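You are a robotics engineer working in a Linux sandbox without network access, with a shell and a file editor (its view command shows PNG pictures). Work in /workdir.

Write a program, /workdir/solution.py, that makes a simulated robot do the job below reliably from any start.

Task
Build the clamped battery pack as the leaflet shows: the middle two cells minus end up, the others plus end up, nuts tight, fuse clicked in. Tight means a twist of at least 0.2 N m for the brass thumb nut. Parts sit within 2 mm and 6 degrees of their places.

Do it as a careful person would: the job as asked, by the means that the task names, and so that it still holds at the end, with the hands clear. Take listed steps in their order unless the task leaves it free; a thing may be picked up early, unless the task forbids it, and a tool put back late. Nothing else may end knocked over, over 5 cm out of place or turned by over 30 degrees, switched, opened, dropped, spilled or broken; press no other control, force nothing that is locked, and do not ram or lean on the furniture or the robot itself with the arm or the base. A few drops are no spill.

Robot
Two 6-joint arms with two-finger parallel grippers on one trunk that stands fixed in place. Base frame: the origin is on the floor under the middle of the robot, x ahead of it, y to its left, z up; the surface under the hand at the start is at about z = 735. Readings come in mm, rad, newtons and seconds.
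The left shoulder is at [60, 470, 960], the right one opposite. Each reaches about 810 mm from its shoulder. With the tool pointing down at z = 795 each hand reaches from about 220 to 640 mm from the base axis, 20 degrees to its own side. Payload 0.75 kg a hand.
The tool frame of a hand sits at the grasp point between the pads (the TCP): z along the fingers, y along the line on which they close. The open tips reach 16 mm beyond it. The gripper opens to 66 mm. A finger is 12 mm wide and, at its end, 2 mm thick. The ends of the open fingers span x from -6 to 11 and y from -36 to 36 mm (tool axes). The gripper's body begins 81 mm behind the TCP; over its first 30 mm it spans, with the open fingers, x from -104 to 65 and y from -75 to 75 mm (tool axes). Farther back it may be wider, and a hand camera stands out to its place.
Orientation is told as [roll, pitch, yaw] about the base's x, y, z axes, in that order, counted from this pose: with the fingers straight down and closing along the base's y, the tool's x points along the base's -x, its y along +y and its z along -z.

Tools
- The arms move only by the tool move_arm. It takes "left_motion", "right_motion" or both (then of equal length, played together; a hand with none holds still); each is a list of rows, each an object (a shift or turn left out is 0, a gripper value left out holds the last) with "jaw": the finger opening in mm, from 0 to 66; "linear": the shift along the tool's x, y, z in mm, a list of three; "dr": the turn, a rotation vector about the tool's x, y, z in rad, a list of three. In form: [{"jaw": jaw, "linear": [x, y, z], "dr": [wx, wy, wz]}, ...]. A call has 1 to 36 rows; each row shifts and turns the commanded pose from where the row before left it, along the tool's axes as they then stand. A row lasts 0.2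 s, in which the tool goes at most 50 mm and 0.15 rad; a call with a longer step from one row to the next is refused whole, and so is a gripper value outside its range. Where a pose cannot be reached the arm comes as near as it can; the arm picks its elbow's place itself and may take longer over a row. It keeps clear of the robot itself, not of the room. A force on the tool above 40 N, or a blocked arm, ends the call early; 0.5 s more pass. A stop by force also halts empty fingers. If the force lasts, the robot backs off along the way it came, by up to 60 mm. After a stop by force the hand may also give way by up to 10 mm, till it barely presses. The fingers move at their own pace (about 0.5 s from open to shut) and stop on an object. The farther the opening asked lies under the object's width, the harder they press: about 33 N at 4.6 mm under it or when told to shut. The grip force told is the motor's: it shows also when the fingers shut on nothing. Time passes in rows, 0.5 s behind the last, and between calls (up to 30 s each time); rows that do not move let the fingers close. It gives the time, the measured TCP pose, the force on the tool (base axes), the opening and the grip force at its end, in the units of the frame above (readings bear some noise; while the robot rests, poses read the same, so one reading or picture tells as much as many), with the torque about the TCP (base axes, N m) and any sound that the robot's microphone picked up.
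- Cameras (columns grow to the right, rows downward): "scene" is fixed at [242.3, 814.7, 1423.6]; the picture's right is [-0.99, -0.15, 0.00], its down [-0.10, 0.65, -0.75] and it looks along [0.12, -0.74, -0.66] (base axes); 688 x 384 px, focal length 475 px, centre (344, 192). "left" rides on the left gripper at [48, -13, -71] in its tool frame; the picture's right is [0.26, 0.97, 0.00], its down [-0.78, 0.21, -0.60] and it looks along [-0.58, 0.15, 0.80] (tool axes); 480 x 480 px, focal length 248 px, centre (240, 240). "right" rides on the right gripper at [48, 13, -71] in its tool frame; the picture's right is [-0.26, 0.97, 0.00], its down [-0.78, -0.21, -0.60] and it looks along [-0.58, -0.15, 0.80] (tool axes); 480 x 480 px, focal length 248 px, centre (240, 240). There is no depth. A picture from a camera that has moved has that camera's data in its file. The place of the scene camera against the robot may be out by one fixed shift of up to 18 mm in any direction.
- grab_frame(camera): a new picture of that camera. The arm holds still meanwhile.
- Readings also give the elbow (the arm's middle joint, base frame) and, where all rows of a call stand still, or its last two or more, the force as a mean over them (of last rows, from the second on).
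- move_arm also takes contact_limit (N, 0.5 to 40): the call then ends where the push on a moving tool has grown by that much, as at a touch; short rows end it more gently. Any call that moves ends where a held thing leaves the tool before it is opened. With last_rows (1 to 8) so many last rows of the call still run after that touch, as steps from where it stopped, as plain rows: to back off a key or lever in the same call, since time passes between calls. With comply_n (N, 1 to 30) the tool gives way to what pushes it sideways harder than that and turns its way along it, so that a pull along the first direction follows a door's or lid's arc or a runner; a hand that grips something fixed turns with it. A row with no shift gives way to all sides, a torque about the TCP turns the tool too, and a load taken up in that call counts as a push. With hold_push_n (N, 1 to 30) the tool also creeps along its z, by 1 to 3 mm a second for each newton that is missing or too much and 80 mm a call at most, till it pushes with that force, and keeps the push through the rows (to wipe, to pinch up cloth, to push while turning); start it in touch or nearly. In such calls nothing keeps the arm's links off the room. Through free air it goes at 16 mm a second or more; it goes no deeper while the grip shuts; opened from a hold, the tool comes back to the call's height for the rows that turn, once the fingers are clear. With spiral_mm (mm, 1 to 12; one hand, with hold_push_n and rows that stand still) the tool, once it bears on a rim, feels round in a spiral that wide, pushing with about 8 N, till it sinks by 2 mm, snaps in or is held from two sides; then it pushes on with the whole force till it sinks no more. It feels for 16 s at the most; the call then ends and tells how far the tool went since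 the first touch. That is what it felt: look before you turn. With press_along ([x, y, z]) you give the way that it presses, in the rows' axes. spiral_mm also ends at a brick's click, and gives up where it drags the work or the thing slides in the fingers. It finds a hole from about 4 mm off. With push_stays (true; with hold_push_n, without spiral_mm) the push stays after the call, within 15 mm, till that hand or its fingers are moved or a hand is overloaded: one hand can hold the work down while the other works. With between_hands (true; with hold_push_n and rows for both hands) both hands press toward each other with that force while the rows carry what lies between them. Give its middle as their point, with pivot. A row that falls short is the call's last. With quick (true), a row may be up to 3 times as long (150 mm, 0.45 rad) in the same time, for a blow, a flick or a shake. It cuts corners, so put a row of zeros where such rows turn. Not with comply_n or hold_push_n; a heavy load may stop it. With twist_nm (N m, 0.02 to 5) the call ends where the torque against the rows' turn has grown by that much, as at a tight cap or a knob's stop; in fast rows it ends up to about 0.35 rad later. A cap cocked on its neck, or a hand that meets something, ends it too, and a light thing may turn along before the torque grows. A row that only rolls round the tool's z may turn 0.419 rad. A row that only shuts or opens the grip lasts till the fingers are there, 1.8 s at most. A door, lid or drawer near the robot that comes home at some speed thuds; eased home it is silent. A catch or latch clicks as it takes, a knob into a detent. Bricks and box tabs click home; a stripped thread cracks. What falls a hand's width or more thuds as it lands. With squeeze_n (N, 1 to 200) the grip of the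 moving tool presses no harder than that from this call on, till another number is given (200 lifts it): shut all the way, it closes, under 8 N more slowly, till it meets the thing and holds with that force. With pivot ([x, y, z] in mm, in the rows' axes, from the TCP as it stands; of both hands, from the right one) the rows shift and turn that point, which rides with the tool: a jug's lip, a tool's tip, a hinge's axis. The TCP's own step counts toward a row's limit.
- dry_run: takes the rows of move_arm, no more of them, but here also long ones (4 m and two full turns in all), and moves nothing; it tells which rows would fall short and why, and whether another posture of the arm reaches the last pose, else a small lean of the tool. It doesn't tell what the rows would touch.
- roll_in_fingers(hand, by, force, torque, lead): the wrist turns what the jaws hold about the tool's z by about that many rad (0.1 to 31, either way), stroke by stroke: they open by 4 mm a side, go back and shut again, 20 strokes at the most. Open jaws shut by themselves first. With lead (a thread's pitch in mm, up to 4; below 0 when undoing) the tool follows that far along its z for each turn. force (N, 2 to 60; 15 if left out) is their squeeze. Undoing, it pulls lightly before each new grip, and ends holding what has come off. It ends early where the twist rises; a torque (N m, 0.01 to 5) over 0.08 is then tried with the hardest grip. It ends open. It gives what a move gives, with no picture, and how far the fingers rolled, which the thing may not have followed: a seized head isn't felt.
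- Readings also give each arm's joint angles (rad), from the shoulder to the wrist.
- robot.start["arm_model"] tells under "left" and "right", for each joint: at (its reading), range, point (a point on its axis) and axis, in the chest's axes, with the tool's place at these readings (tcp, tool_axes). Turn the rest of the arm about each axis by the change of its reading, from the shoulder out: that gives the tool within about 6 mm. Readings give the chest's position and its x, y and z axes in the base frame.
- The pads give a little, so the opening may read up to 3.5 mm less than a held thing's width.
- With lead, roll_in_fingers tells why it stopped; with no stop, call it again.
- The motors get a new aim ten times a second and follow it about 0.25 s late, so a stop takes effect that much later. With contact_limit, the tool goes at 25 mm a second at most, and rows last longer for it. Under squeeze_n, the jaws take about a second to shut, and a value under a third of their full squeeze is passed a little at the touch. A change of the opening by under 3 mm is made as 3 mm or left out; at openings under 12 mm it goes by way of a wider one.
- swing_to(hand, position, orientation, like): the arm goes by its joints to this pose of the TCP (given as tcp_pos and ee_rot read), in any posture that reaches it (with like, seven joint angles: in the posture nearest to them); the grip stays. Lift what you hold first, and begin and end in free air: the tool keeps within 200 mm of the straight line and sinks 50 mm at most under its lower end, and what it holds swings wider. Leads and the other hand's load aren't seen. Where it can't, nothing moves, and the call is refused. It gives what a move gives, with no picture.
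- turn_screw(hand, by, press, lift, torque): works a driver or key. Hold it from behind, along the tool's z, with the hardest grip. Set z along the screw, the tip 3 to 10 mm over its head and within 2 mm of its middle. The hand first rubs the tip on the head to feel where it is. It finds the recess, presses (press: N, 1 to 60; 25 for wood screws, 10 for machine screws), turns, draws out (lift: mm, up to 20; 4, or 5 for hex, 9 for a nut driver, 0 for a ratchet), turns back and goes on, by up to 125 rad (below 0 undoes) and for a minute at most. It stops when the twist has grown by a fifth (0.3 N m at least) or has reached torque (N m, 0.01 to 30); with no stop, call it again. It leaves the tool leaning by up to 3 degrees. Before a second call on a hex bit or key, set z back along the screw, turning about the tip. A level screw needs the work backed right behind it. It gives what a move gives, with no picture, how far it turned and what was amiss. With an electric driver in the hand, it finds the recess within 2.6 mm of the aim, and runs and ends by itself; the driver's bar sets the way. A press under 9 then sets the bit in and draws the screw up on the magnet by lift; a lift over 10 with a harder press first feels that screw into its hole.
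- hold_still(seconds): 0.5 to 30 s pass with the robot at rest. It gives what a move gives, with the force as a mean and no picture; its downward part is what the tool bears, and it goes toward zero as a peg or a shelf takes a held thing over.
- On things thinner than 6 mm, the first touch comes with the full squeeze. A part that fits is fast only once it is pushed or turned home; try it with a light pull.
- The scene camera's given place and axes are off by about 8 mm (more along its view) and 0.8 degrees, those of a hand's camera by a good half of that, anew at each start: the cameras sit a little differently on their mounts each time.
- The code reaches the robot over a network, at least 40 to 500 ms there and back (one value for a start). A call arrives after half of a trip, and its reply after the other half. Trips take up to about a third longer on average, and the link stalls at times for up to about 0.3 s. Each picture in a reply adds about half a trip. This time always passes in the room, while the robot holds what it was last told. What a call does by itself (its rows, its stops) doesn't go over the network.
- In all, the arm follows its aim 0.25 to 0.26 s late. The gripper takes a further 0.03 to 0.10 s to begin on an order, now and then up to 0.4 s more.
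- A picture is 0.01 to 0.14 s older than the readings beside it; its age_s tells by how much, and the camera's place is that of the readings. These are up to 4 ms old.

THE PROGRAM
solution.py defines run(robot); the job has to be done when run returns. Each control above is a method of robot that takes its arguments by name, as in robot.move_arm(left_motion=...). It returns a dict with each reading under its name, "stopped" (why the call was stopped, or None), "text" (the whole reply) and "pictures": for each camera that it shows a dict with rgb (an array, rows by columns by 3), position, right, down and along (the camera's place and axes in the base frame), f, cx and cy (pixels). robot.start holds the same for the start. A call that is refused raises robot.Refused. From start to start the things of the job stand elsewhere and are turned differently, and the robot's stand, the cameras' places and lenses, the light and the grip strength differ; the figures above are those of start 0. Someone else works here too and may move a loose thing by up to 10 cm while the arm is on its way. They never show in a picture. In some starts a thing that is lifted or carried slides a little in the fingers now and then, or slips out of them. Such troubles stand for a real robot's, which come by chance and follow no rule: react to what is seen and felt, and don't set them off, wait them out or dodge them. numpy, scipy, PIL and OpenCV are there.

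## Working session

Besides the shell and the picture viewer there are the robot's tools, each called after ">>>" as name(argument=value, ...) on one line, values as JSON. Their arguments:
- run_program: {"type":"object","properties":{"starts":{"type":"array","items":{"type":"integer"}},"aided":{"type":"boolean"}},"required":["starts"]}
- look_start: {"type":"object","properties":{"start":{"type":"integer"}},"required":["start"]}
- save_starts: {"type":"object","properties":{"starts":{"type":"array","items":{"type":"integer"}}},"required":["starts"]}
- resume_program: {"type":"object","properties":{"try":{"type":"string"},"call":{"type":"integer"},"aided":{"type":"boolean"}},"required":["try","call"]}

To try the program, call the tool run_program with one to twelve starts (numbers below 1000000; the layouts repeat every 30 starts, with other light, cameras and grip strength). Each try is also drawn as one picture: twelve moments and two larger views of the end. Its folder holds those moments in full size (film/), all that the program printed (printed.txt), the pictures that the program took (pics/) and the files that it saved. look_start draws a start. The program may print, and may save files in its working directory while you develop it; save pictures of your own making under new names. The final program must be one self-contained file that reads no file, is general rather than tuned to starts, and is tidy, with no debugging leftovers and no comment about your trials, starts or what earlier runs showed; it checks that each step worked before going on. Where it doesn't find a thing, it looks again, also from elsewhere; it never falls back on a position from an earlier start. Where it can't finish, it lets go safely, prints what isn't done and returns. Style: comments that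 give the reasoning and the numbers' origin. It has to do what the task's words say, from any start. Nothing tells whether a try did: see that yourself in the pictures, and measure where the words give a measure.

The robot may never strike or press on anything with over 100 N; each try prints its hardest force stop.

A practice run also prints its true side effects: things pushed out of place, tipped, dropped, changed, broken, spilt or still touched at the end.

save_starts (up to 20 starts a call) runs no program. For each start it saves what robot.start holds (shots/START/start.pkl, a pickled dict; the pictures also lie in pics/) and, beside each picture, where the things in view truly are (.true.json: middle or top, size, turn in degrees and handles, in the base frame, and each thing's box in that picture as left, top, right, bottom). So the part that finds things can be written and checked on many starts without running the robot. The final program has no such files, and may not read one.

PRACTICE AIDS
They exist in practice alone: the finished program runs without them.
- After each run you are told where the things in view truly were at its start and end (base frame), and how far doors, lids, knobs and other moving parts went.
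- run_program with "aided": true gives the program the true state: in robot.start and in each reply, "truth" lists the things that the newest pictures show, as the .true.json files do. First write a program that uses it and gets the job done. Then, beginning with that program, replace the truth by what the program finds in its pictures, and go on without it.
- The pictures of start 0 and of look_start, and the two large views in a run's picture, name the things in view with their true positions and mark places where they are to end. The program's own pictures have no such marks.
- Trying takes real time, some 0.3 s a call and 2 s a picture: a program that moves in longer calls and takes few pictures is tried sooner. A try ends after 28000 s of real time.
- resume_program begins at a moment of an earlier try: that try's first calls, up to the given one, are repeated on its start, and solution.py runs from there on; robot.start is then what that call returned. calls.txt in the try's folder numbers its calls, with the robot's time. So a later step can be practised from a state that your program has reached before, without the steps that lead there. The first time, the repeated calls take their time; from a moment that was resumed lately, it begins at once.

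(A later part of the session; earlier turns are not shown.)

```bash
cd /workdir && sed -n 158,266p src/g_steps.py; cat p_dev.py; cat ed.py build.py
```

```text
            if fit:
                return self.move_pack(fit.pose @ inv(deck.seat))
        raise Trouble('the pack is nowhere to be seen')

    # ----- taking and setting down -----

    def pick(self, thing, move):
        """Take a thing as planned.  Tells whether it did; if not, what is known of the thing has changed."""
        arm, world, planned = move.arm, self.world, thing.pose
        skew = inv(planned) @ move.start
        jaw = opening(move.width + 20 * norm(rotvec(skew)))
        self.travel(arm, move.start @ move.grip @ pose(-Z * HOVER), jaw)
        view = self.look(arm)
        fit = world.sight(view, thing, 8, sink=1.5)
        if not good(fit, 0.7, 0.25):
            world.forget(thing)
            return False
        thing.pose = levelled(fit.pose, planned)
        if world.orient(thing, [view]):
            return False
        if thing in world.stays and norm((thing.pose - planned)[:3, 3]) < 4:
            thing.fits.append(fit)
            world.calibrate()
        world.touch(thing)
        thing.pose = pose(fit.pose[:3, 3], levelled(fit.pose, planned)[:3, :3])
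        hand = thing.pose @ skew @ move.grip
        arm.land(hand, 1.5, 0.6 if thing.shape in (NARROW, WIDE) else 1.2, -hand[:3, 2] * 10)
        arm.grip(0)
        if not -4.5 < arm.jaw - move.width < 2:       # the pads give by up to 3.5 mm
            arm.grip(jaw)
            arm.line(hand @ pose(-Z * HOVER))
            return False
        # Closing has centred the thing between the fingers and squared it to them.
        off = unstep(inv(hand) @ arm.hand) * (1, 0, 1, 0, 1, 0)
        arm.held, arm.clasp, thing.grip = thing, arm.jaw, inv(move.grip @ step(off))
        self.check_held(self.look(arm), AS_TAKEN)
        arm.line(drawn_in(arm, pose(Z * 30) @ arm.hand))
        return True

    def check_held(self, view, doubt=AS_CARRIED):
        """Measure anew how the thing sits in the fingers.  Tells whether the picture showed that."""
        arm, thing = view.arm, view.arm.held
        blockers = self.world.blockers(thing, thing.pose)
        fit = view.sight_held(thing.shape, thing.grip, doubt, blockers)
        if not good(fit, 0.7, 0.1):
            wider = view.sight_held(thing.shape, thing.grip, AFTER_A_SLIP, blockers)
            if good(wider, max(0.65, fit.share + 0.1 if fit else 0), 0.1):
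                fit = wider
        if good(fit, 0.5, 0.1):
            thing.pose, thing.grip = fit.pose, inv(arm.hand) @ fit.pose
        return good(fit, 0.5, 0.1)

    def let_go(self, arm):
        """Open the fingers as far as the neighbours allow."""
        thing, hand = arm.held, arm.hand
        points = self.world.solids(thing)
        points = points[points[:, 2] > hand[2, 3] + 1.5]
        jaws = [opening(arm.jaw + 1.5, play) for play in (20, 14, 9, PLACE_PLAY)]
        thing.pose, thing.grip, arm.held = hand @ thing.grip, None, None
        arm.grip(next((jaw for jaw in jaws if room(arm, hand, jaw, points) > 3), jaws[-1]))

    def set_down(self, thing, move):
        """Stand the held thing on the bench, and see that it stands there."""
        arm = move.arm
        self.travel(arm, drawn_in(arm, pose(Z * 35) @ move.end @ inv(thing.grip)))
        self.check_held(self.look(arm))
        hand = move.end @ inv(thing.grip)
        arm.line(pose(Z * 8) @ hand)
        arm.line(pose(-Z * 2) @ hand, 3)
        self.let_go(arm)
        thing.pose = levelled(thing.pose, move.end)
        arm.line(hand @ pose(-Z * HOVER))
        fit = self.world.sight(self.look(arm), thing, 6)
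        if good(fit, 0.7, 0.25):
            thing.pose, thing.fits = levelled(fit.pose, move.end), [fit]
            self.world.stays.append(thing)
        else:
            self.world.forget(thing)

    def put_down(self, arm):
        """Stand the held thing on the nearest free spot that suits the way it is held."""
        thing, world = arm.held, self.world
        spots = np.vstack([world.spots(thing, rest, 16) for rest in rests_on_bench(thing.shape)])
        if thing.shape.ends == 0:
            spots = (spots[:, None] @ GRIPS[thing.shape].turns).reshape(-1, 4, 4)
        hands, points = spots @ inv(thing.grip), np.vstack([world.solids(thing), world.relief])
        costs = strain(arm, hands) + norm(hands[:, :2, 3] - arm.hand[:2, 3], axis=1) / 200
        best = min(np.argsort(costs)[:300:3],
                   key=lambda k: costs[k] + 8 * math.exp(-room(arm, hands[k], opening(arm.jaw), points) / 8))
        self.set_down(thing, Move(0, arm, end=spots[best]))

    # ----- the pack -----

    def move_pack(self, pack):
        self.pack = pack
        for thing in self.built:
            thing.pose = pack @ thing.seat

    @property
    def deck(self):
        """The uppermost big part in the pack, which is what shows best of it."""
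        return [thing for thing in self.built if thing.shape in SLABS][-1]

    def sight_pack(self, view, on_rods, span=None):
        """Measure the pack's pose: afresh within `span` mm, or else as a small correction."""
        world, deck = self.world, self.deck
        blockers = world.blockers(deck, deck.pose)
        if span:
            fit = world.sight(view, deck, span, sink=1.5)
import pickle,copyreg,traceback,os,time,json,sys
_SH={s.name:s for s in list(COUNTS)+[RODS,WELL,STAND]}
class _P(pickle.Pickler):
    def persistent_id(s,o):
        if isinstance(o,Shape) and o.name in _SH: return o.name
        if isinstance(o,Rec): return 'robot'
def _load(f,robot):
    class U(pickle.Unpickler):
        def persistent_load(s,p): return robot if p=='robot' else _SH[p]
        def find_class(s,m,n): return globals()[n] if n in('Job','Arm','World','Thing','Fit','Move') else super().find_class(m,n)
    return U(f).load()
class _P2(_P):
    def reducer_override(s,o):
        if type(o).__name__ in('Job','Arm','World','Thing','Fit','Move'): return (copyreg._reconstructor,(dict,dict,{'__cls':type(o).__name__}),None,None,iter(o.__dict__.items()))
        return NotImplemented
def _thaw(o,seen):
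    if id(o) in seen: return seen[id(o)]
    if isinstance(o,dict) and '__cls' in o:
        x=seen[id(o)]=object.__new__(globals()[o['__cls']]); x.__dict__.update({k:_thaw(v,seen) for k,v in o.items() if k!='__cls'}); return x
    if isinstance(o,list):
        x=seen[id(o)]=[]; x+=[_thaw(v,seen) for v in o]; return x
    return o
def thaw(path,robot):
    k,n,j=_load(open(path,'rb'),robot); return k,n,_thaw(j,{})
class Rec:
    Refused=Exception
    def __init__(s,robot): s.r=robot; s.start=robot.start; s.n=0; s.f=open('rec.pkl','wb'); s.Refused=robot.Refused; s.dump('start',{},robot.start); s.t=0
    def dump(s,name,kw,rep):
        rep=dict(rep); rep['pictures']={c:{k:v for k,v in p.items() if k!='rgb'} for c,p in (rep.get('pictures') or {}).items()}; pickle.dump((s.n,name,kw,rep),s.f); s.f.flush()
    def __getattr__(s,name):
        def call(**kw):
            s.n+=1; rep=getattr(s.r,name)(**kw); s.dump(name,kw,rep); s.t=rep.get('t',s.t)
            if rep.get('heard'): LOG('NOTE heard',name,rep['heard'])
            if rep.get('stopped') or 'out of reach' in rep['text'] or 'would meet' in rep['text']: LOG('!!',name,rep.get('stopped'),'' if rep.get('stopped') else rep['text'][:160].replace('\n',' '))
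            return rep
        return call
R=None; LOGF=None
def LOG(*a,loud=False):
    t=' '.join(np.array2string(np.asarray(x,float),precision=1,suppress_small=True,separator=',').replace(' ','') if isinstance(x,(np.ndarray,tuple)) else ('%.2f'%x if isinstance(x,float) else str(x)) for x in a)
    LOGF.write(f'{R.n:4d} {R.t:6.0f} {t}\n'); LOGF.flush()
    if loud: print(R.n,t)
def six(T): v=unstep(T); return np.r_[v[:3],v[3:]/DEG]
def wrapm(cls,name,before=None,after=None):
    f=getattr(cls,name)
    def g(s,*a,**k):
        c=before(s,*a,**k) if before else None
        r=f(s,*a,**k)
        if after: after(s,c,r,*a,**k)
        return r
    setattr(cls,name,g)
FITS=[]; TQ=[]
def _fit(v,c,r,shape,guess,prior,blockers=(),*a,**k): v.__dict__.setdefault('drawn',[]).append((shape,r,blockers)); FITS[:]=FITS[-3:]+[(shape.name,r)]
def fs(k=-1): n,f=FITS[k]; return f'{n[:4]}:'+('%.2f/%.2f'%(f.share,f.shown) if f else 'None')
def instrument():
    wrapm(View,'fit',after=_fit)
    wrapm(Arm,'land',lambda s,*a,**k:R.n,lambda s,c,r,hand,*a,**k:LOG('  land',r,R.n-c,(s.hand-hand)[:3,3],'F',s.force))
    wrapm(Arm,'line',None,lambda s,c,r,hand,pace=10,**k:pace<5 and LOG('  line z%.1f'%(hand[2,3]-TABLE),(s.hand-hand)[:3,3],'F',s.force))
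    wrapm(Arm,'grip',None,lambda s,c,r,j,**k:LOG('  grip',float(j),s.jaw))
    wrapm(Job,'recover',lambda s,t,*a:LOG(' RECOVER',t.shape.name,str(sys.exc_info()[1])[:90],loud=True))
    wrapm(Job,'find_pack',lambda s:s.pack,lambda s,c,r:LOG(' FINDPACK',six(inv(c)@s.pack)))
    wrapm(World,'forget',lambda s,t:LOG(' FORGET',t.shape.name,t.middle))
    wrapm(Job,'check_held',lambda s,v,*a:v.arm.held.grip,lambda s,c,r,v,*a:LOG('  held',r,fs(),six(v.arm.held.grip@inv(c))))
    wrapm(Job,'sight_pack',lambda s,*a,**k:s.pack,lambda s,c,r,*a,**k:LOG('  pack',r,fs(-2),fs(),six(inv(c)@s.pack)))
    wrapm(Job,'check_seated',lambda s,task,thing,fit,*a:LOG('  seated',fs(),fit and s.miss(thing,fit.pose),fit and six(inv(s.pack@thing.seat)@fit.pose)[3:]))
    wrapm(Job,'pick',lambda s,t,m:(LOG(' pick',t.shape.name,t.middle,m.arm.side,'cost',float(m.cost),'w',float(m.width),'lean %.0f'%(angle_between((t.pose@m.grip)[:3,2],-Z)/DEG),'to',m.end[:3,3]),t.pose)[1],lambda s,c,r,t,m:LOG('  picked',r,fs(),(t.pose-c)[:3,3]))
    wrapm(Job,'aim',None,lambda s,c,r,arm,*a:LOG('  miss',s.miss(arm.held),six(inv(s.pack@arm.held.seat)@arm.held.pose)[3:]))
    wrapm(Job,'sink',None,lambda s,c,r,*a:LOG('  sink',r))
    wrapm(Job,'search',lambda s,sh,*a:LOG(' SEARCH',sh.name,loud=True))
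    wrapm(Job,'set_down',lambda s,t,m:LOG(' set_down',m.end[:3,3],'%.0f'%(yaw_of(m.end)/DEG)))
    wrapm(Arm,'twist',lambda s,*a:(TQ.clear(),s.hand)[1],lambda s,c,r,*a:LOG('  twist %.2f'%r[0],' '.join('%d'%(100*t[0]) for t in TQ[1:-1]),'F',TQ[-2][1].round(),(TQ[-2][2]-c)[:3,3]))
    wrapm(Arm,'play',None,lambda s,*a,**k:TQ.append((s.torque[2],s.force,s.hand)))
    Job.note=lambda s,arm,f,over:LOG('  push',f,(arm.hand-over(0))[:3,3],'F',arm.force,arm.heard)
    wrapm(Job,'turn',None,lambda s,c,r,n,a,*b:LOG(' turn',n.seat[:3,3],s.pack[:2,3],'%.0f'%(yaw_of(s.pack)/DEG)))
    wrapm(Job,'vantage',None,lambda s,c,r,v,h:LOG('  vantage',rot(-Z*yaw_of(h))@(r-h)[:3,3]))
def save(job,k):
    with open(f'ck{k}.pkl','wb') as f: _P2(f).dump((k,R.n,job))
def dostep(job,k): job.survey() if k==-2 else job.place_base() if k==-1 else job.tighten() if k==17 else job.do(TASKS[min(k,17)])
def run(robot):
    global R,LOGF
    R=Rec(robot); LOGF=open('log.txt','w'); instrument(); cfg=json.load(open('/workdir/dev.json')); t0=time.process_time()
    try:
        k0=-2
        if robot.start['t']>1:
            k0,R.n,job=thaw(cfg['resume'],R)
            for a in job.arms: a.read(robot.start)
        else: job=Job(R)
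        for k in range(k0,cfg.get('upto',19)):
            if k>-2: save(job,k)
            LOG('STEP',k,TASKS[k].words if 0<=k<17 else '')
            dostep(job,k)
        save(job,k+1)
    except Exception as e:
        LOG('FAIL',k,repr(e),loud=True); LOGF.write(traceback.format_exc()); LOGF.flush()
def sub(f,a,b,n=1):
    f=f if '/' in f or f.startswith('p_') else __import__('glob').glob(f'/workdir/src/{f}_*.py')[0]
    s=open(f).read(); assert s.count(a)==n,(f,a,s.count(a)); open(f,'w').write(s.replace(a,b))
def cut(f,a,b,new):
    f=f if '/' in f or f.startswith('p_') else __import__('glob').glob(f'/workdir/src/{f}_*.py')[0]
    s=open(f).read(); i=s.index(a); j=s.index(b,i) if b else len(s); open(f,'w').write(s[:i]+new+s[j:])
import sys,glob
parts=sorted(glob.glob('/workdir/src/[a-y]_*.py'))
s=''.join(open(p).read() for p in parts)
for extra in sys.argv[1:]: s+='\n\n'+open('/workdir/'+extra).read()
open('/workdir/solution.py','w').write(s)
```

```bash
cd /workdir && cat src/e_world.py src/f_plan.py
```

```text
# ---------------------------------------------------------------------------
# What is on the bench.
# ---------------------------------------------------------------------------
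class Thing:
    def __init__(self, shape, at):
        self.shape, self.pose = shape, at
        self.fits = []           # the sightings since it was last touched
        self.grip = None         # its pose in the hand frame, while it is held
        self.seat = None         # its pose in the pack, once it is built in

    @property
    def middle(self):
        return carry(self.pose, self.shape.middle)

    @property
    def skin(self):
        return carry(self.pose, self.shape.skin)

    @property
    def underside(self):
        """How high over the bench its lowest point is."""
        return self.skin[:, 2].min() - TABLE

    def footprint(self):
        """The part of the MAP under it."""
        corners = (self.skin[:, 1::-1] - MAP[0, 0, ::-1]) / MAP_PITCH
        return cv2.fillConvexPoly(np.zeros(MAP.shape[:2], 'u1'), cv2.convexHull(corners.round().astype('i4')), 1) > 0


def distance_to(region):
    """For each cell of the MAP, how far off the nearest cell of a region is."""
    return cv2.distanceTransform((~region).astype('u1'), cv2.DIST_L2, 5) * MAP_PITCH


def levelled(at, like):
    """A measured pose, with the height and tilt of the pose that it is known to resemble."""
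    return pose((*at[:2, 3], like[2, 3]), rot(Z * yaw_of(at @ inv(like))) @ like[:3, :3])


class World:
    """The parts that have been found, and the lie of the bench round them."""

    def __init__(self, arms):
        self.arms, self.things = arms, []
        self.stays = []                              # things, each with its sightings at one place
        self.bare = np.zeros(MAP.shape[:2], bool)    # where there is nothing but the bench and loose parts
        self.relief = np.zeros((0, 3))               # points on top of whatever else there is
        self.last_seen = {}                          # for each shape, where one of them went missing

    def all(self, shape):
        return [thing for thing in self.things if thing.shape is shape]

    def missing(self):
        return [shape for shape, count in COUNTS.items() if len(self.all(shape)) < count]

    def touch(self, thing):
        """The thing may be moved from now on, so later sightings do not go with the earlier ones."""
        if thing in self.stays:
            stay = self.stays[self.stays.index(thing)] = Thing(thing.shape, thing.pose)
            stay.fits, thing.fits = thing.fits, []

    def calibrate(self):
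        if any(stay.fits for stay in self.stays):
            calibrate(self.arms, [stay for stay in self.stays if stay.fits])

    def blockers(self, but, at):
        """What may hide a thing at this pose: the other things near it, and the block or stand that it is in."""
        near = [(thing.shape, thing.pose) for thing in self.things
                if thing is not but and norm(thing.middle[:2] - at[:2, 3]) < 150]
        if but.shape is CELL and abs(carry(at, CELL.middle)[2] - TABLE - BLOCK_FLOOR - CELL.middle[2]) < 2:
            near.append((WELL, flat(*at[:2, 3], TABLE)))
        if but.shape is FUSE and at[2, 2] > 0.9 and abs(at[2, 3] - TABLE - FUSE_STAND) < 2:
            near.append((STAND, at))
        return near

    def sight(self, view, thing, span, sink=1.0, lean=0.005):
        return view.sight(thing.shape, thing.pose, span, sink, lean, self.blockers(thing, thing.pose))

    def find_bearings(self, views):
        """Calibrate roughly on the four big parts, which can be told even from a camera that is 6 degrees out."""
        stays = []
        for stance in STANCES[:len(SLABS)]:
            fits = {view: best_of(view.sight(stance.shape, at @ rest, 10, sink=10, lean=0.05)
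                                  for at in view.candidates(stance, [])[:3] for rest in stance.rests) for view in views}
            fits = {view: fit for view, fit in fits.items() if good(fit, 0.85, 0.6)}
            if fits:
                first = best_of(fits.values()).pose
                stays.append(Thing(stance.shape, flat(*first[:2, 3], TABLE, yaw_of(first))))
                for view, fit in fits.items():
                    if stance.shape.ends == 2 and fit.pose[:3, 0] @ first[:3, 0] < 0:
                        fit = view.fit(stance.shape, fit.place @ EITHER_WAY[1], spread(5, 0.05))
                    stays[-1].fits.append(fit)
        if stays:
            calibrate(self.arms, stays)
        return stays

    def discover(self, shape, views, usual=True):
        """Add the things of this shape that the pictures show, the most convincing first."""
        trials = []
        for stance in STANCES:
            for view in views if stance.shape is shape and stance.usual == usual else ():
                for at in view.candidates(stance, self.things):
                    if any(stance is other and norm(at[:2, 3] - spot) < 6 for _, other, spot, _ in trials):
                        continue
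                    fits = {self.sight(view, Thing(shape, at @ rest), 6): rest for rest in stance.rests}
                    fit = best_of(fits)
                    if good(fit, 0.72, 0.3):
                        thing = Thing(shape, levelled(fit.pose, at @ fits[fit]))
                        at = thing.pose @ inv(fits[fit])
                        self.orient(thing, views)
                        trials.append((self.weigh(thing, stance, at, views), stance, at[:2, 3], thing))
        before = len(self.things)
        for weight, _, _, thing in sorted(trials, key=lambda trial: -trial[0]):
            if weight > 0.25 and shape in self.missing() and not self.overlaps(thing):
                self.things.append(thing)
                self.stays.append(thing)
        if len(self.things) > before and shape in self.missing():       # the new ones explain what they hide
            self.discover(shape, views, usual)

    def review(self, views):
        """Forget the loose things that these pictures should show and do not, and add those that are missing."""
        for thing in [thing for thing in self.things if thing.seat is None and thing.grip is None]:
            fits = [self.sight(view, thing, 5) for view in views if view.faces(thing.middle)]
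            fits = [fit for fit in fits if good(fit, 0, 0.6)]
            if fits and not any(good(fit, 0.6) for fit in fits):
                self.forget(thing)
        for usual in (True, False):
            for shape in self.missing():
                self.discover(shape, views, usual)
        self.chart(views)

    def forget(self, thing):
        self.touch(thing)
        self.things.remove(thing)
        self.last_seen[thing.shape] = thing.middle

    def weigh(self, thing, stance, at, views):
        """The evidence for a thing.  A true part has its edges and colours in every picture that shows its place."""
        total = 0
        for view in views:
            fit = self.sight(view, thing, 3) if view.faces(thing.middle) else None
            if fit and fit.shown > 0.3:
                likeness = view.likeness(stance, fit.pose @ inv(thing.pose) @ at) / fit.shown ** 0.5
                total += fit.shown * (2 * (fit.share - 0.8) + max(likeness - 0.45, -0.35))      # glare spoils colours
                if good(fit):
                    thing.fits.append(fit)
        return total

    def overlaps(self, thing):
        inner = distance_to(~thing.footprint()) > 3
        return any((inner & other.footprint()).any() for other in self.things if other.grip is None)

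    def orient(self, thing, views):
        """Some parts look much the same when turned.  Tells whether the pictures speak for the turned pose, and takes it."""
        if thing.shape not in LOOKALIKE:
            return False
        turned, votes = thing.pose @ LOOKALIKE[thing.shape], 0
        blockers = self.blockers(thing, thing.pose)
        for view in views:
            fits = [view.sight(thing.shape, at, 3, blockers=blockers) for at in (thing.pose, turned) if view.faces(thing.middle)]
            if fits and all(good(fit, 0.5, 0.3) for fit in fits):
                votes += (view.polarity(fits[0].pose, blockers) if thing.shape is CELL
                          else fits[0].shown * (fits[0].merit - fits[1].merit))
        if votes < 0:
            thing.pose, thing.fits = turned, []
        return votes < 0

    def chart(self, views):
        """Map the bare bench.  All else is taken to rise from its edge as steeply as the leaflet, 4 in 1."""
        self.bare |= np.any([view.bare() for view in views], 0)
        # The leaflet stands at the back, and the tallest of the other things are bottles of 88 mm.
        tallest = np.select([MAP[..., 0] < 250, MAP[..., 0] < 600], [0.0, 90.0], 300.0)
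        for thing in self.things:
            near = distance_to(thing.footprint())
            if thing.underside < 2:
                self.bare |= near < 12               # its shadow, and the bench that it hides
            elif thing.seat is None and thing.grip is None:
                self.bare &= near > 8
                tallest[near < 30] = RACK if thing.shape in PLATES else BLOCK_TOP
        self.relief = np.dstack([MAP, np.minimum(4 * distance_to(self.bare) - 16, tallest)])[::4, ::4].reshape(-1, 3)
        self.relief = self.relief[self.relief[:, 2] > 0] + Z * TABLE

    def solids(self, but):
        """Points on all things but this one."""
        return np.vstack([thing.skin for thing in self.things if thing is not but] + [np.zeros((0, 3))])

    def spots(self, thing, rest, margin):
        """Poses in which a thing could be set down, resting so, with this much bare bench round it."""
        taken = np.any([~self.bare] + [other.footprint() for other in self.things if other is not thing], 0)
        free = distance_to(taken | (MAP[..., 0] < 245))
        any_way = thing.shape.ends == 0 and abs(rest[2, 2]) > 0.5
        x, y, yaw = grid(np.arange(265, 560, 12), np.arange(-220, 400, 12), [0] if any_way else np.arange(16) * math.pi / 8).T
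        spots = pose(np.c_[x, y, 0 * x + TABLE], about(2, yaw)) @ rest
        for point in thing.shape.skin[::len(thing.shape.skin) // 150 + 1]:
            cells = ((spots[:, :2, :3] @ point + spots[:, :2, 3] - MAP[0, 0]) / MAP_PITCH).round().astype(int)
            spots = spots[free[cells[:, 0], cells[:, 1]] > margin]
        return spots


# ---------------------------------------------------------------------------
# Planning: which hand takes a thing, how, and by what way.
# Costs have no unit.  For scale, leaning the hand by 20 degrees costs 1.
# ---------------------------------------------------------------------------
LEANS = np.array([0, 10, 18, 26, 34, 41, 47]) * DEG
STEEP_LEANS = np.r_[LEANS, np.array([54, 70, 90]) * DEG]       # for what may be found lying on its side
PICK_PLAY, PLACE_PLAY = 10.0, 5.0      # how much wider than a thing the fingers are opened
HOVER = 45.0                           # from this far back a thing is looked at before it is taken
RELAY_COST = 7.0                       # of setting a thing down to take it anew
# The rest of the hand in its own frame, as measured in pictures of it: rail, camera, stalk, housing and wrist.
HAND_BOXES = np.array([[(-31.3, -77, -116), (11.7, 77, -84.7)], [(40, -25, -108), (62, -3, -86)],
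                       [(10, -20, -105), (50, 8, -97)], [(-110, -21, -149), (-68, 21, -103)],
                       [(-70, -35, -260), (35, 35, -116)]])
BLADE, KNUCKLE = (np.unique(ConvexHull(corners).equations.round(6), axis=0) for corners in finger_hulls(0)[::2])
HAND_CORNERS = np.vstack([grid(*box.T) for box in HAND_BOXES[[0, 1, 3, 4]]])
TRUNK = 190, 885       # the robot keeps its hands off its trunk's front (x) and top (z); 15 and 30 mm are added


class Grips:
    """The ways to hold a shape.  `hands[i, k]` is the hand's pose in its frame; k runs over its symmetries."""

    def __init__(self, shape, *pinches):
        rows = [row for pinch in pinches for row in pinch]
        turns = {1: 1, 2: 2, 0: 16}[shape.ends]
        symmetries = self.turns = pose(axes=about(2, np.arange(turns) * 2 * math.pi / turns))
        if shape is SLEEVE:
            symmetries = np.vstack([symmetries, symmetries @ pose(Z * 46, rot(X * math.pi))])
        hands, self.widths, self.costs, self.leans = map(np.array, zip(*rows))
        self.hands = symmetries @ hands[:, None]
        # A nut has to be held square to be screwed on, and a frame held by its holes cannot be built in.
        self.builds = (self.leans == 0) if shape is NUT else self.costs < 2
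        if shape in PLATES:      # leaning fingers get only a corner onto 4 mm of copper
            self.costs += 2 * (self.leans / (20 * DEG)) ** 2
            self.builds &= np.abs(self.leans) < 20 * DEG
        if shape is FUSE:        # the camera looks 27 degrees off the fingers; from straight above, no tilt shows
            self.costs += 4 * np.exp(-((self.leans - 27 * DEG) / (18 * DEG)) ** 2)


def pinch(point, width, yaws=(0,), floor=0.0, cost=0.0, past=4.0, leans=LEANS, frame=pose()):
    """Grips that close across y (turned by a yaw) at a point, leaning either way about the line of closing.

    The tips reach `past` the point, but their corners, 4.9 mm to each side, stay above `floor`.
    """
    for yaw, lean in grid(np.array(yaws) * DEG, np.r_[leans, -leans[1:]]):
        hand = pose(point, rot(Z * yaw) @ rot(Y * lean) @ POINT_DOWN) @ pose(Z * past)
        hand[2, 3] = max(hand[2, 3], floor + 4.9 * abs(math.sin(lean)))
        yield frame @ hand, width, cost, lean


def across(width, floor, yaws=(0,), shifts=(0, -9, 9, -26, 26)):
    """Pinches of a flat part's sides; off its middle, it is more apt to tip in the fingers."""
    return [pinch((x, 0, floor), width, yaws, floor, abs(x) / 20) for x in shifts]


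GRIPS = {shape: Grips(shape, *pinches) for shape, pinches in {
    BASE: [pinch((x, 0, 86), 5.8, range(0, 360, 30)) for x in (-ROD_X, ROD_X)],
    # On the rack the fingertips can reach past a plate's underside, which holds it far better.
    NARROW: [pinch((0, 0, 0), 46, floor=floor, cost=cost) for floor, cost in ((-1.2, 0), (0.6, 1.5))],
    WIDE: [pinch((x, 0, 0), 46, floor=floor, cost=cost + abs(x) / 20) for floor, cost in ((-1.2, 0), (0.6, 1.5)) for x in (0, -8, 8)],
    LOWER: across(56, 3.5) + [pinch((12, 12, 10), 6, (90, 270), cost=2)],
    UPPER: across(56, 2.2, (0, 180)) + [pinch((-12, 12, 6), 7.7, (90, 270), 2.2, cost=2)],
    TERMINAL: across(56, 2.2, (0, 180)) + [pinch((0, 0, 14), 14, (0, 180), 10.5, 0.3),
                                           pinch((0, 0, 14), 34, (90, 270), 10.5, 0.6)],
    CELL: [pinch((0, 0, 59), 18, leans=STEEP_LEANS, frame=frame) for frame in (pose(), END_OVER_END)],
    SLEEVE: [pinch((0, 0, 36), 16, leans=STEEP_LEANS)],
    # The wrist rolls about the TCP, so that and not the middle of the fingertips goes over the nut's axis.
    NUT: [pinch((-TCP_TO_HAND[0, 3], 0, 7), NUT_WIDTH, floor=3)],
    # A fuse that lies flat is taken by its ends, leaning one way, and stood up by leaning the other way.
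    FUSE: [pinch((x, 0, 23), 8.7, cost=abs(x) / 7, leans=STEEP_LEANS) for x in (0, -7, 7)]
    + [pinch((0, 0, z), 28.6, [90], cost=cost, past=past, leans=STEEP_LEANS) for z, past, cost in ((22, 4, 0.5), (19, 0, 1.5))],
}.items()}


def opening(width, play=PICK_PLAY):
    return min(WIDEST, width + play)


def room(arm, hand, jaw, points, blades=True):
    """How far the points are from the hand, at least.  Its bulky parts are taken 3 mm larger."""
    points = carry(inv(hand), points) * (1, arm.sign, 1)      # the right hand mirrors the left
    points = points[(points[:, 2] < 30) & (np.abs(points[:, :2] + (25, 0)) < 115).all(1)]
    gaps = [np.maximum(low - points, points - high).max(1) - 3 for low, high in HAND_BOXES]
    points[:, 1] = np.abs(points[:, 1]) - jaw / 2
    gaps += [(points @ piece[:, :3].T + piece[:, 3]).max(1) for piece in (KNUCKLE, BLADE)[:1 + blades]]
    return np.min(gaps, initial=30.0)


def strain(arm, hands):
    """Cost of the arm's posture for hand poses; infinite where it cannot be had, or not held over the bench."""
    _, _, elbow, forearm, _, roll = np.moveaxis(arm.joints_for(hands), -1, 0)
    lean = np.arccos(np.clip(-hands[..., 2, 2], -1, 1))
    cost = (lean / (20 * DEG)) ** 2 / 2 + (np.maximum(0.75 - elbow, 0) / 0.3) ** 2 + forearm ** 2 / 2 + roll ** 2 / 20
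    x, z = (hands[..., k, :].astype('f4') @ np.c_[HAND_CORNERS * (1, arm.sign, 1), np.ones(len(HAND_CORNERS))].T.astype('f4')
            for k in (0, 2))
    clear = (z > np.where(x < TRUNK[0], TRUNK[1], TABLE + 8)).all(-1) & (hands[..., 2, 3] - 4.9 * np.sin(lean) > TABLE + 0.3)
    level = np.abs(hands[..., 2, 1]) < 0.1       # both fingertips at one height
    return np.where(arm.reaches(hands, 0.015) & clear & level & (lean < 60 * DEG), cost, np.inf)


def ease(arm, shape, at, rise=0.0):
    """Cost of every grip of a thing at a pose (or at many), where it must also be able to `rise`."""
    hands = at[..., None, None, :, :] @ GRIPS[shape].hands
    cost = strain(arm, hands)
    return np.where(arm.reaches(pose(Z * rise) @ hands), cost, np.inf) if rise else cost


def carrying_cost(arms, shape, start, end, rise=None):
    """By reach alone, the least cost of taking a thing between poses.  With a `rise`, it is built in at the end."""
    grips = GRIPS[shape]
    cost = grips.costs if rise is None else np.where(grips.builds, grips.costs, np.inf)
    return np.min([(ease(arm, shape, start).min(-1) + ease(arm, shape, end, rise).min(-1) + cost).min(-1)
                   for arm in arms], 0)


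class Move:
    """A plan: the arm, its hand's pose in the thing's frame, and the thing's first and last pose in the fingers."""

    def __init__(self, cost, arm=None, grip=None, width=None, start=None, end=None):
        self.cost, self.arm, self.grip, self.width, self.start, self.end = cost, arm, grip, width, start, end


def plan_move(world, thing, start, end, rise=None):
    """The best way to take a thing from one pose to another in one go, or None."""
    grips, solids = GRIPS[thing.shape], world.solids(thing)

    def best_turn(arm, row, at, costs, play):
        jaw, best = opening(grips.widths[row], play), (np.inf, None)
        near, rough = (points[norm(points[:, :2] - at[:2, 3], axis=1) < 260] for points in (solids, world.relief))
        for turn in np.argsort(costs):
            if costs[turn] >= best[0]:
                break
            grip = grips.hands[row, turn]
            hand = at @ grip
            gap, doubt = (room(arm, hand, jaw, points[points[:, 2] > hand[2, 3] + 1.5]) for points in (near, rough))
            gap = min(gap, room(arm, grip, jaw, thing.shape.skin, blades=False) + 4)
            # A light part may be brushed by a fingertip.  The relief is a guess, so it forbids nothing.
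            cost = costs[turn] + 6 * math.exp(-gap / 3) + 4 * math.exp(-doubt / 12) if gap > -2 else np.inf
            best = min(best, (cost, grip), key=lambda pair: pair[0])
        return best

    options = []
    for arm in world.arms:
        picks, places = ease(arm, thing.shape, start), ease(arm, thing.shape, end, rise)
        options += [(picks[row].min() + places[row].min() + cost, arm, row, picks[row], places[row])
                    for row, cost in enumerate(grips.costs) if rise is None or grips.builds[row]]
    best = Move(np.inf)
    for least, arm, row, picks, places in sorted(options, key=lambda option: option[0]):
        if least < best.cost:
            first, grip = best_turn(arm, row, start, picks, PICK_PLAY)
            second, last_grip = best_turn(arm, row, end, places, PLACE_PLAY)
            if first + second + grips.costs[row] < best.cost:
                best = Move(first + second + grips.costs[row], arm, grip, grips.widths[row], start,
                            end @ last_grip @ inv(grip))
    return best if best.arm else None


def rests_on_bench(shape):
    return [rest for stance in STANCES for rest in stance.rests
            if stance.shape is shape and carry(rest, shape.skin)[:, 2].min() < 1]


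def plan_relay(world, thing, start, end, rise):
    """The best way to a free spot from which the thing can be built in, or None."""
    shape = thing.shape
    spots = np.vstack([world.spots(thing, rest, 16) for rest in rests_on_bench(shape)])
    spots = spots[np.linspace(0, len(spots) - 1, min(len(spots), 900)).astype(int)]
    tall = np.vstack([world.solids(thing), world.relief])
    tall = tall[tall[:, 2] > TABLE + 40][::5, :2]
    costs = (carrying_cost(world.arms, shape, start, spots) + carrying_cost(world.arms, shape, spots, end, rise)
             + norm(spots[:, :2, 3] - start[:2, 3], axis=1) / 400
             + [6 * np.exp(-norm(tall - spot[:2, 3], axis=1).min() / 40) for spot in spots])
    moves = []
    for k in np.argsort(costs)[:160:4]:
        if costs[k] + RELAY_COST + len(moves) / 2 >= min((move.cost for move in moves), default=np.inf):
            break
        move = plan_move(world, thing, start, spots[k])
        onward = move and plan_move(world, thing, spots[k], end, rise)
        if onward:
            move.cost += onward.cost + RELAY_COST
            moves.append(move)
    return min(moves, key=lambda move: move.cost, default=None)


def drawn_in(arm, hand, least=0.0):
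    """The hand pose moved toward its shoulder by so much, and further till it can be reached."""
    inward = np.append(unit((shoulder(arm.sign) - hand[:3, 3])[:2]), 0)
    hands = pose(np.arange(least, 250, 5)[:, None] * inward) @ hand
    return hands[arm.reaches(hands).argmax()]


def sweep(joints):
    """Rows of joint angles through these waypoints, easing in and out of each."""
    rows = []
    for a, b in zip(joints, joints[1:]):
        # At the fastest, 0.13 rad a row, and 0.075 rad (about 40 mm) for the three joints that carry the hand.
        count = int(np.max(np.abs(b - a) / np.repeat([0.075, 0.13], 3)) * math.pi / 2) + 2
        if np.abs(b - a).max() > 1e-3:
            rows += list(a + (b - a) * (1 - np.cos(np.linspace(0, math.pi, count + 1)[1:, None])) / 2)
    return np.array(rows or joints[-1:])


def route(world, arm, goal):
    """Rows of joint angles to a hand pose: up, across with room to spare, and down."""
    points = np.vstack([world.solids(arm.held)[::2], world.relief])
    load = carry(arm.held.grip, np.vstack(arm.held.shape.hulls)) if arm.held else np.zeros((1, 3))
    low, high = load.min(0), load.max(0)
    best = np.inf, None
    for rise, pull in grid(np.arange(0, 200, 20), [0, 50, 110]):
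        cost = rise / 40 + pull / 50
        if cost >= best[0]:
            continue
        level = min(arm.hand[2, 3], goal[2, 3]) + rise
        first, last = (pose(Z * max(0, level - end[2, 3])) @ end for end in (arm.hand, goal))
        ways = arm.joints_for(np.array([drawn_in(arm, first), drawn_in(arm, first, pull),
                                        drawn_in(arm, last, pull), drawn_in(arm, last)]))
        for hand in arm.hand_at(sweep(ways)[::2]):
            near = points[norm(points[:, :2] - hand[:2, 3], axis=1) < 240]
            seen = carry(inv(hand), near)
            gap = min(room(arm, hand, max(arm.jaw, 20), near), carry(hand, load)[:, 2].min() - TABLE - BLOCK_TOP,
                      np.maximum(low - seen, seen - high).max(1).min(initial=30))
            cost += max(0, 24 - gap) ** 2 / 40      # in motion the hand strays by 10 mm and more
        if cost < best[0]:
            best = cost, ways
    first, last = arm.hand_at(best[1][[0, -1]])
    return np.vstack([arm.straight(arm.hand, first, 20), sweep(best[1]), arm.straight(last, goal, 20)])


def plan_site(world, base, steps):
    """The move that brings the base to where the job is easiest, or None if it does best where it is."""
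    spots = world.spots(base, pose(), 18)
    stretch = sum(norm(spots[:, :2, 3] - shoulder(arm.sign)[:2], axis=1) ** 4 for arm in world.arms)
    spots = np.vstack([base.pose[None], spots[np.argsort(stretch)[:400:2]]])
    costs, loose = np.r_[0, np.full(len(spots) - 1, RELAY_COST)], list(world.things)
    for task in steps:
        thing = next(thing for thing in loose if task.takes(thing))
        loose.remove(thing)
        seats = spots @ task.seat
        builds = np.where(GRIPS[task.shape].builds, GRIPS[task.shape].costs, np.inf)
        onward = np.min([(ease(arm, task.shape, seats, task.rise).min(-1) + builds).min(-1) for arm in world.arms], 0)
        costs += np.minimum(carrying_cost(world.arms, task.shape, thing.pose, seats, task.rise), onward + RELAY_COST + 2)
    for k in np.argsort(costs)[:40]:
        move = plan_move(world, base, base.pose, spots[k]) if k else None
        if move or not k:
            return move
```

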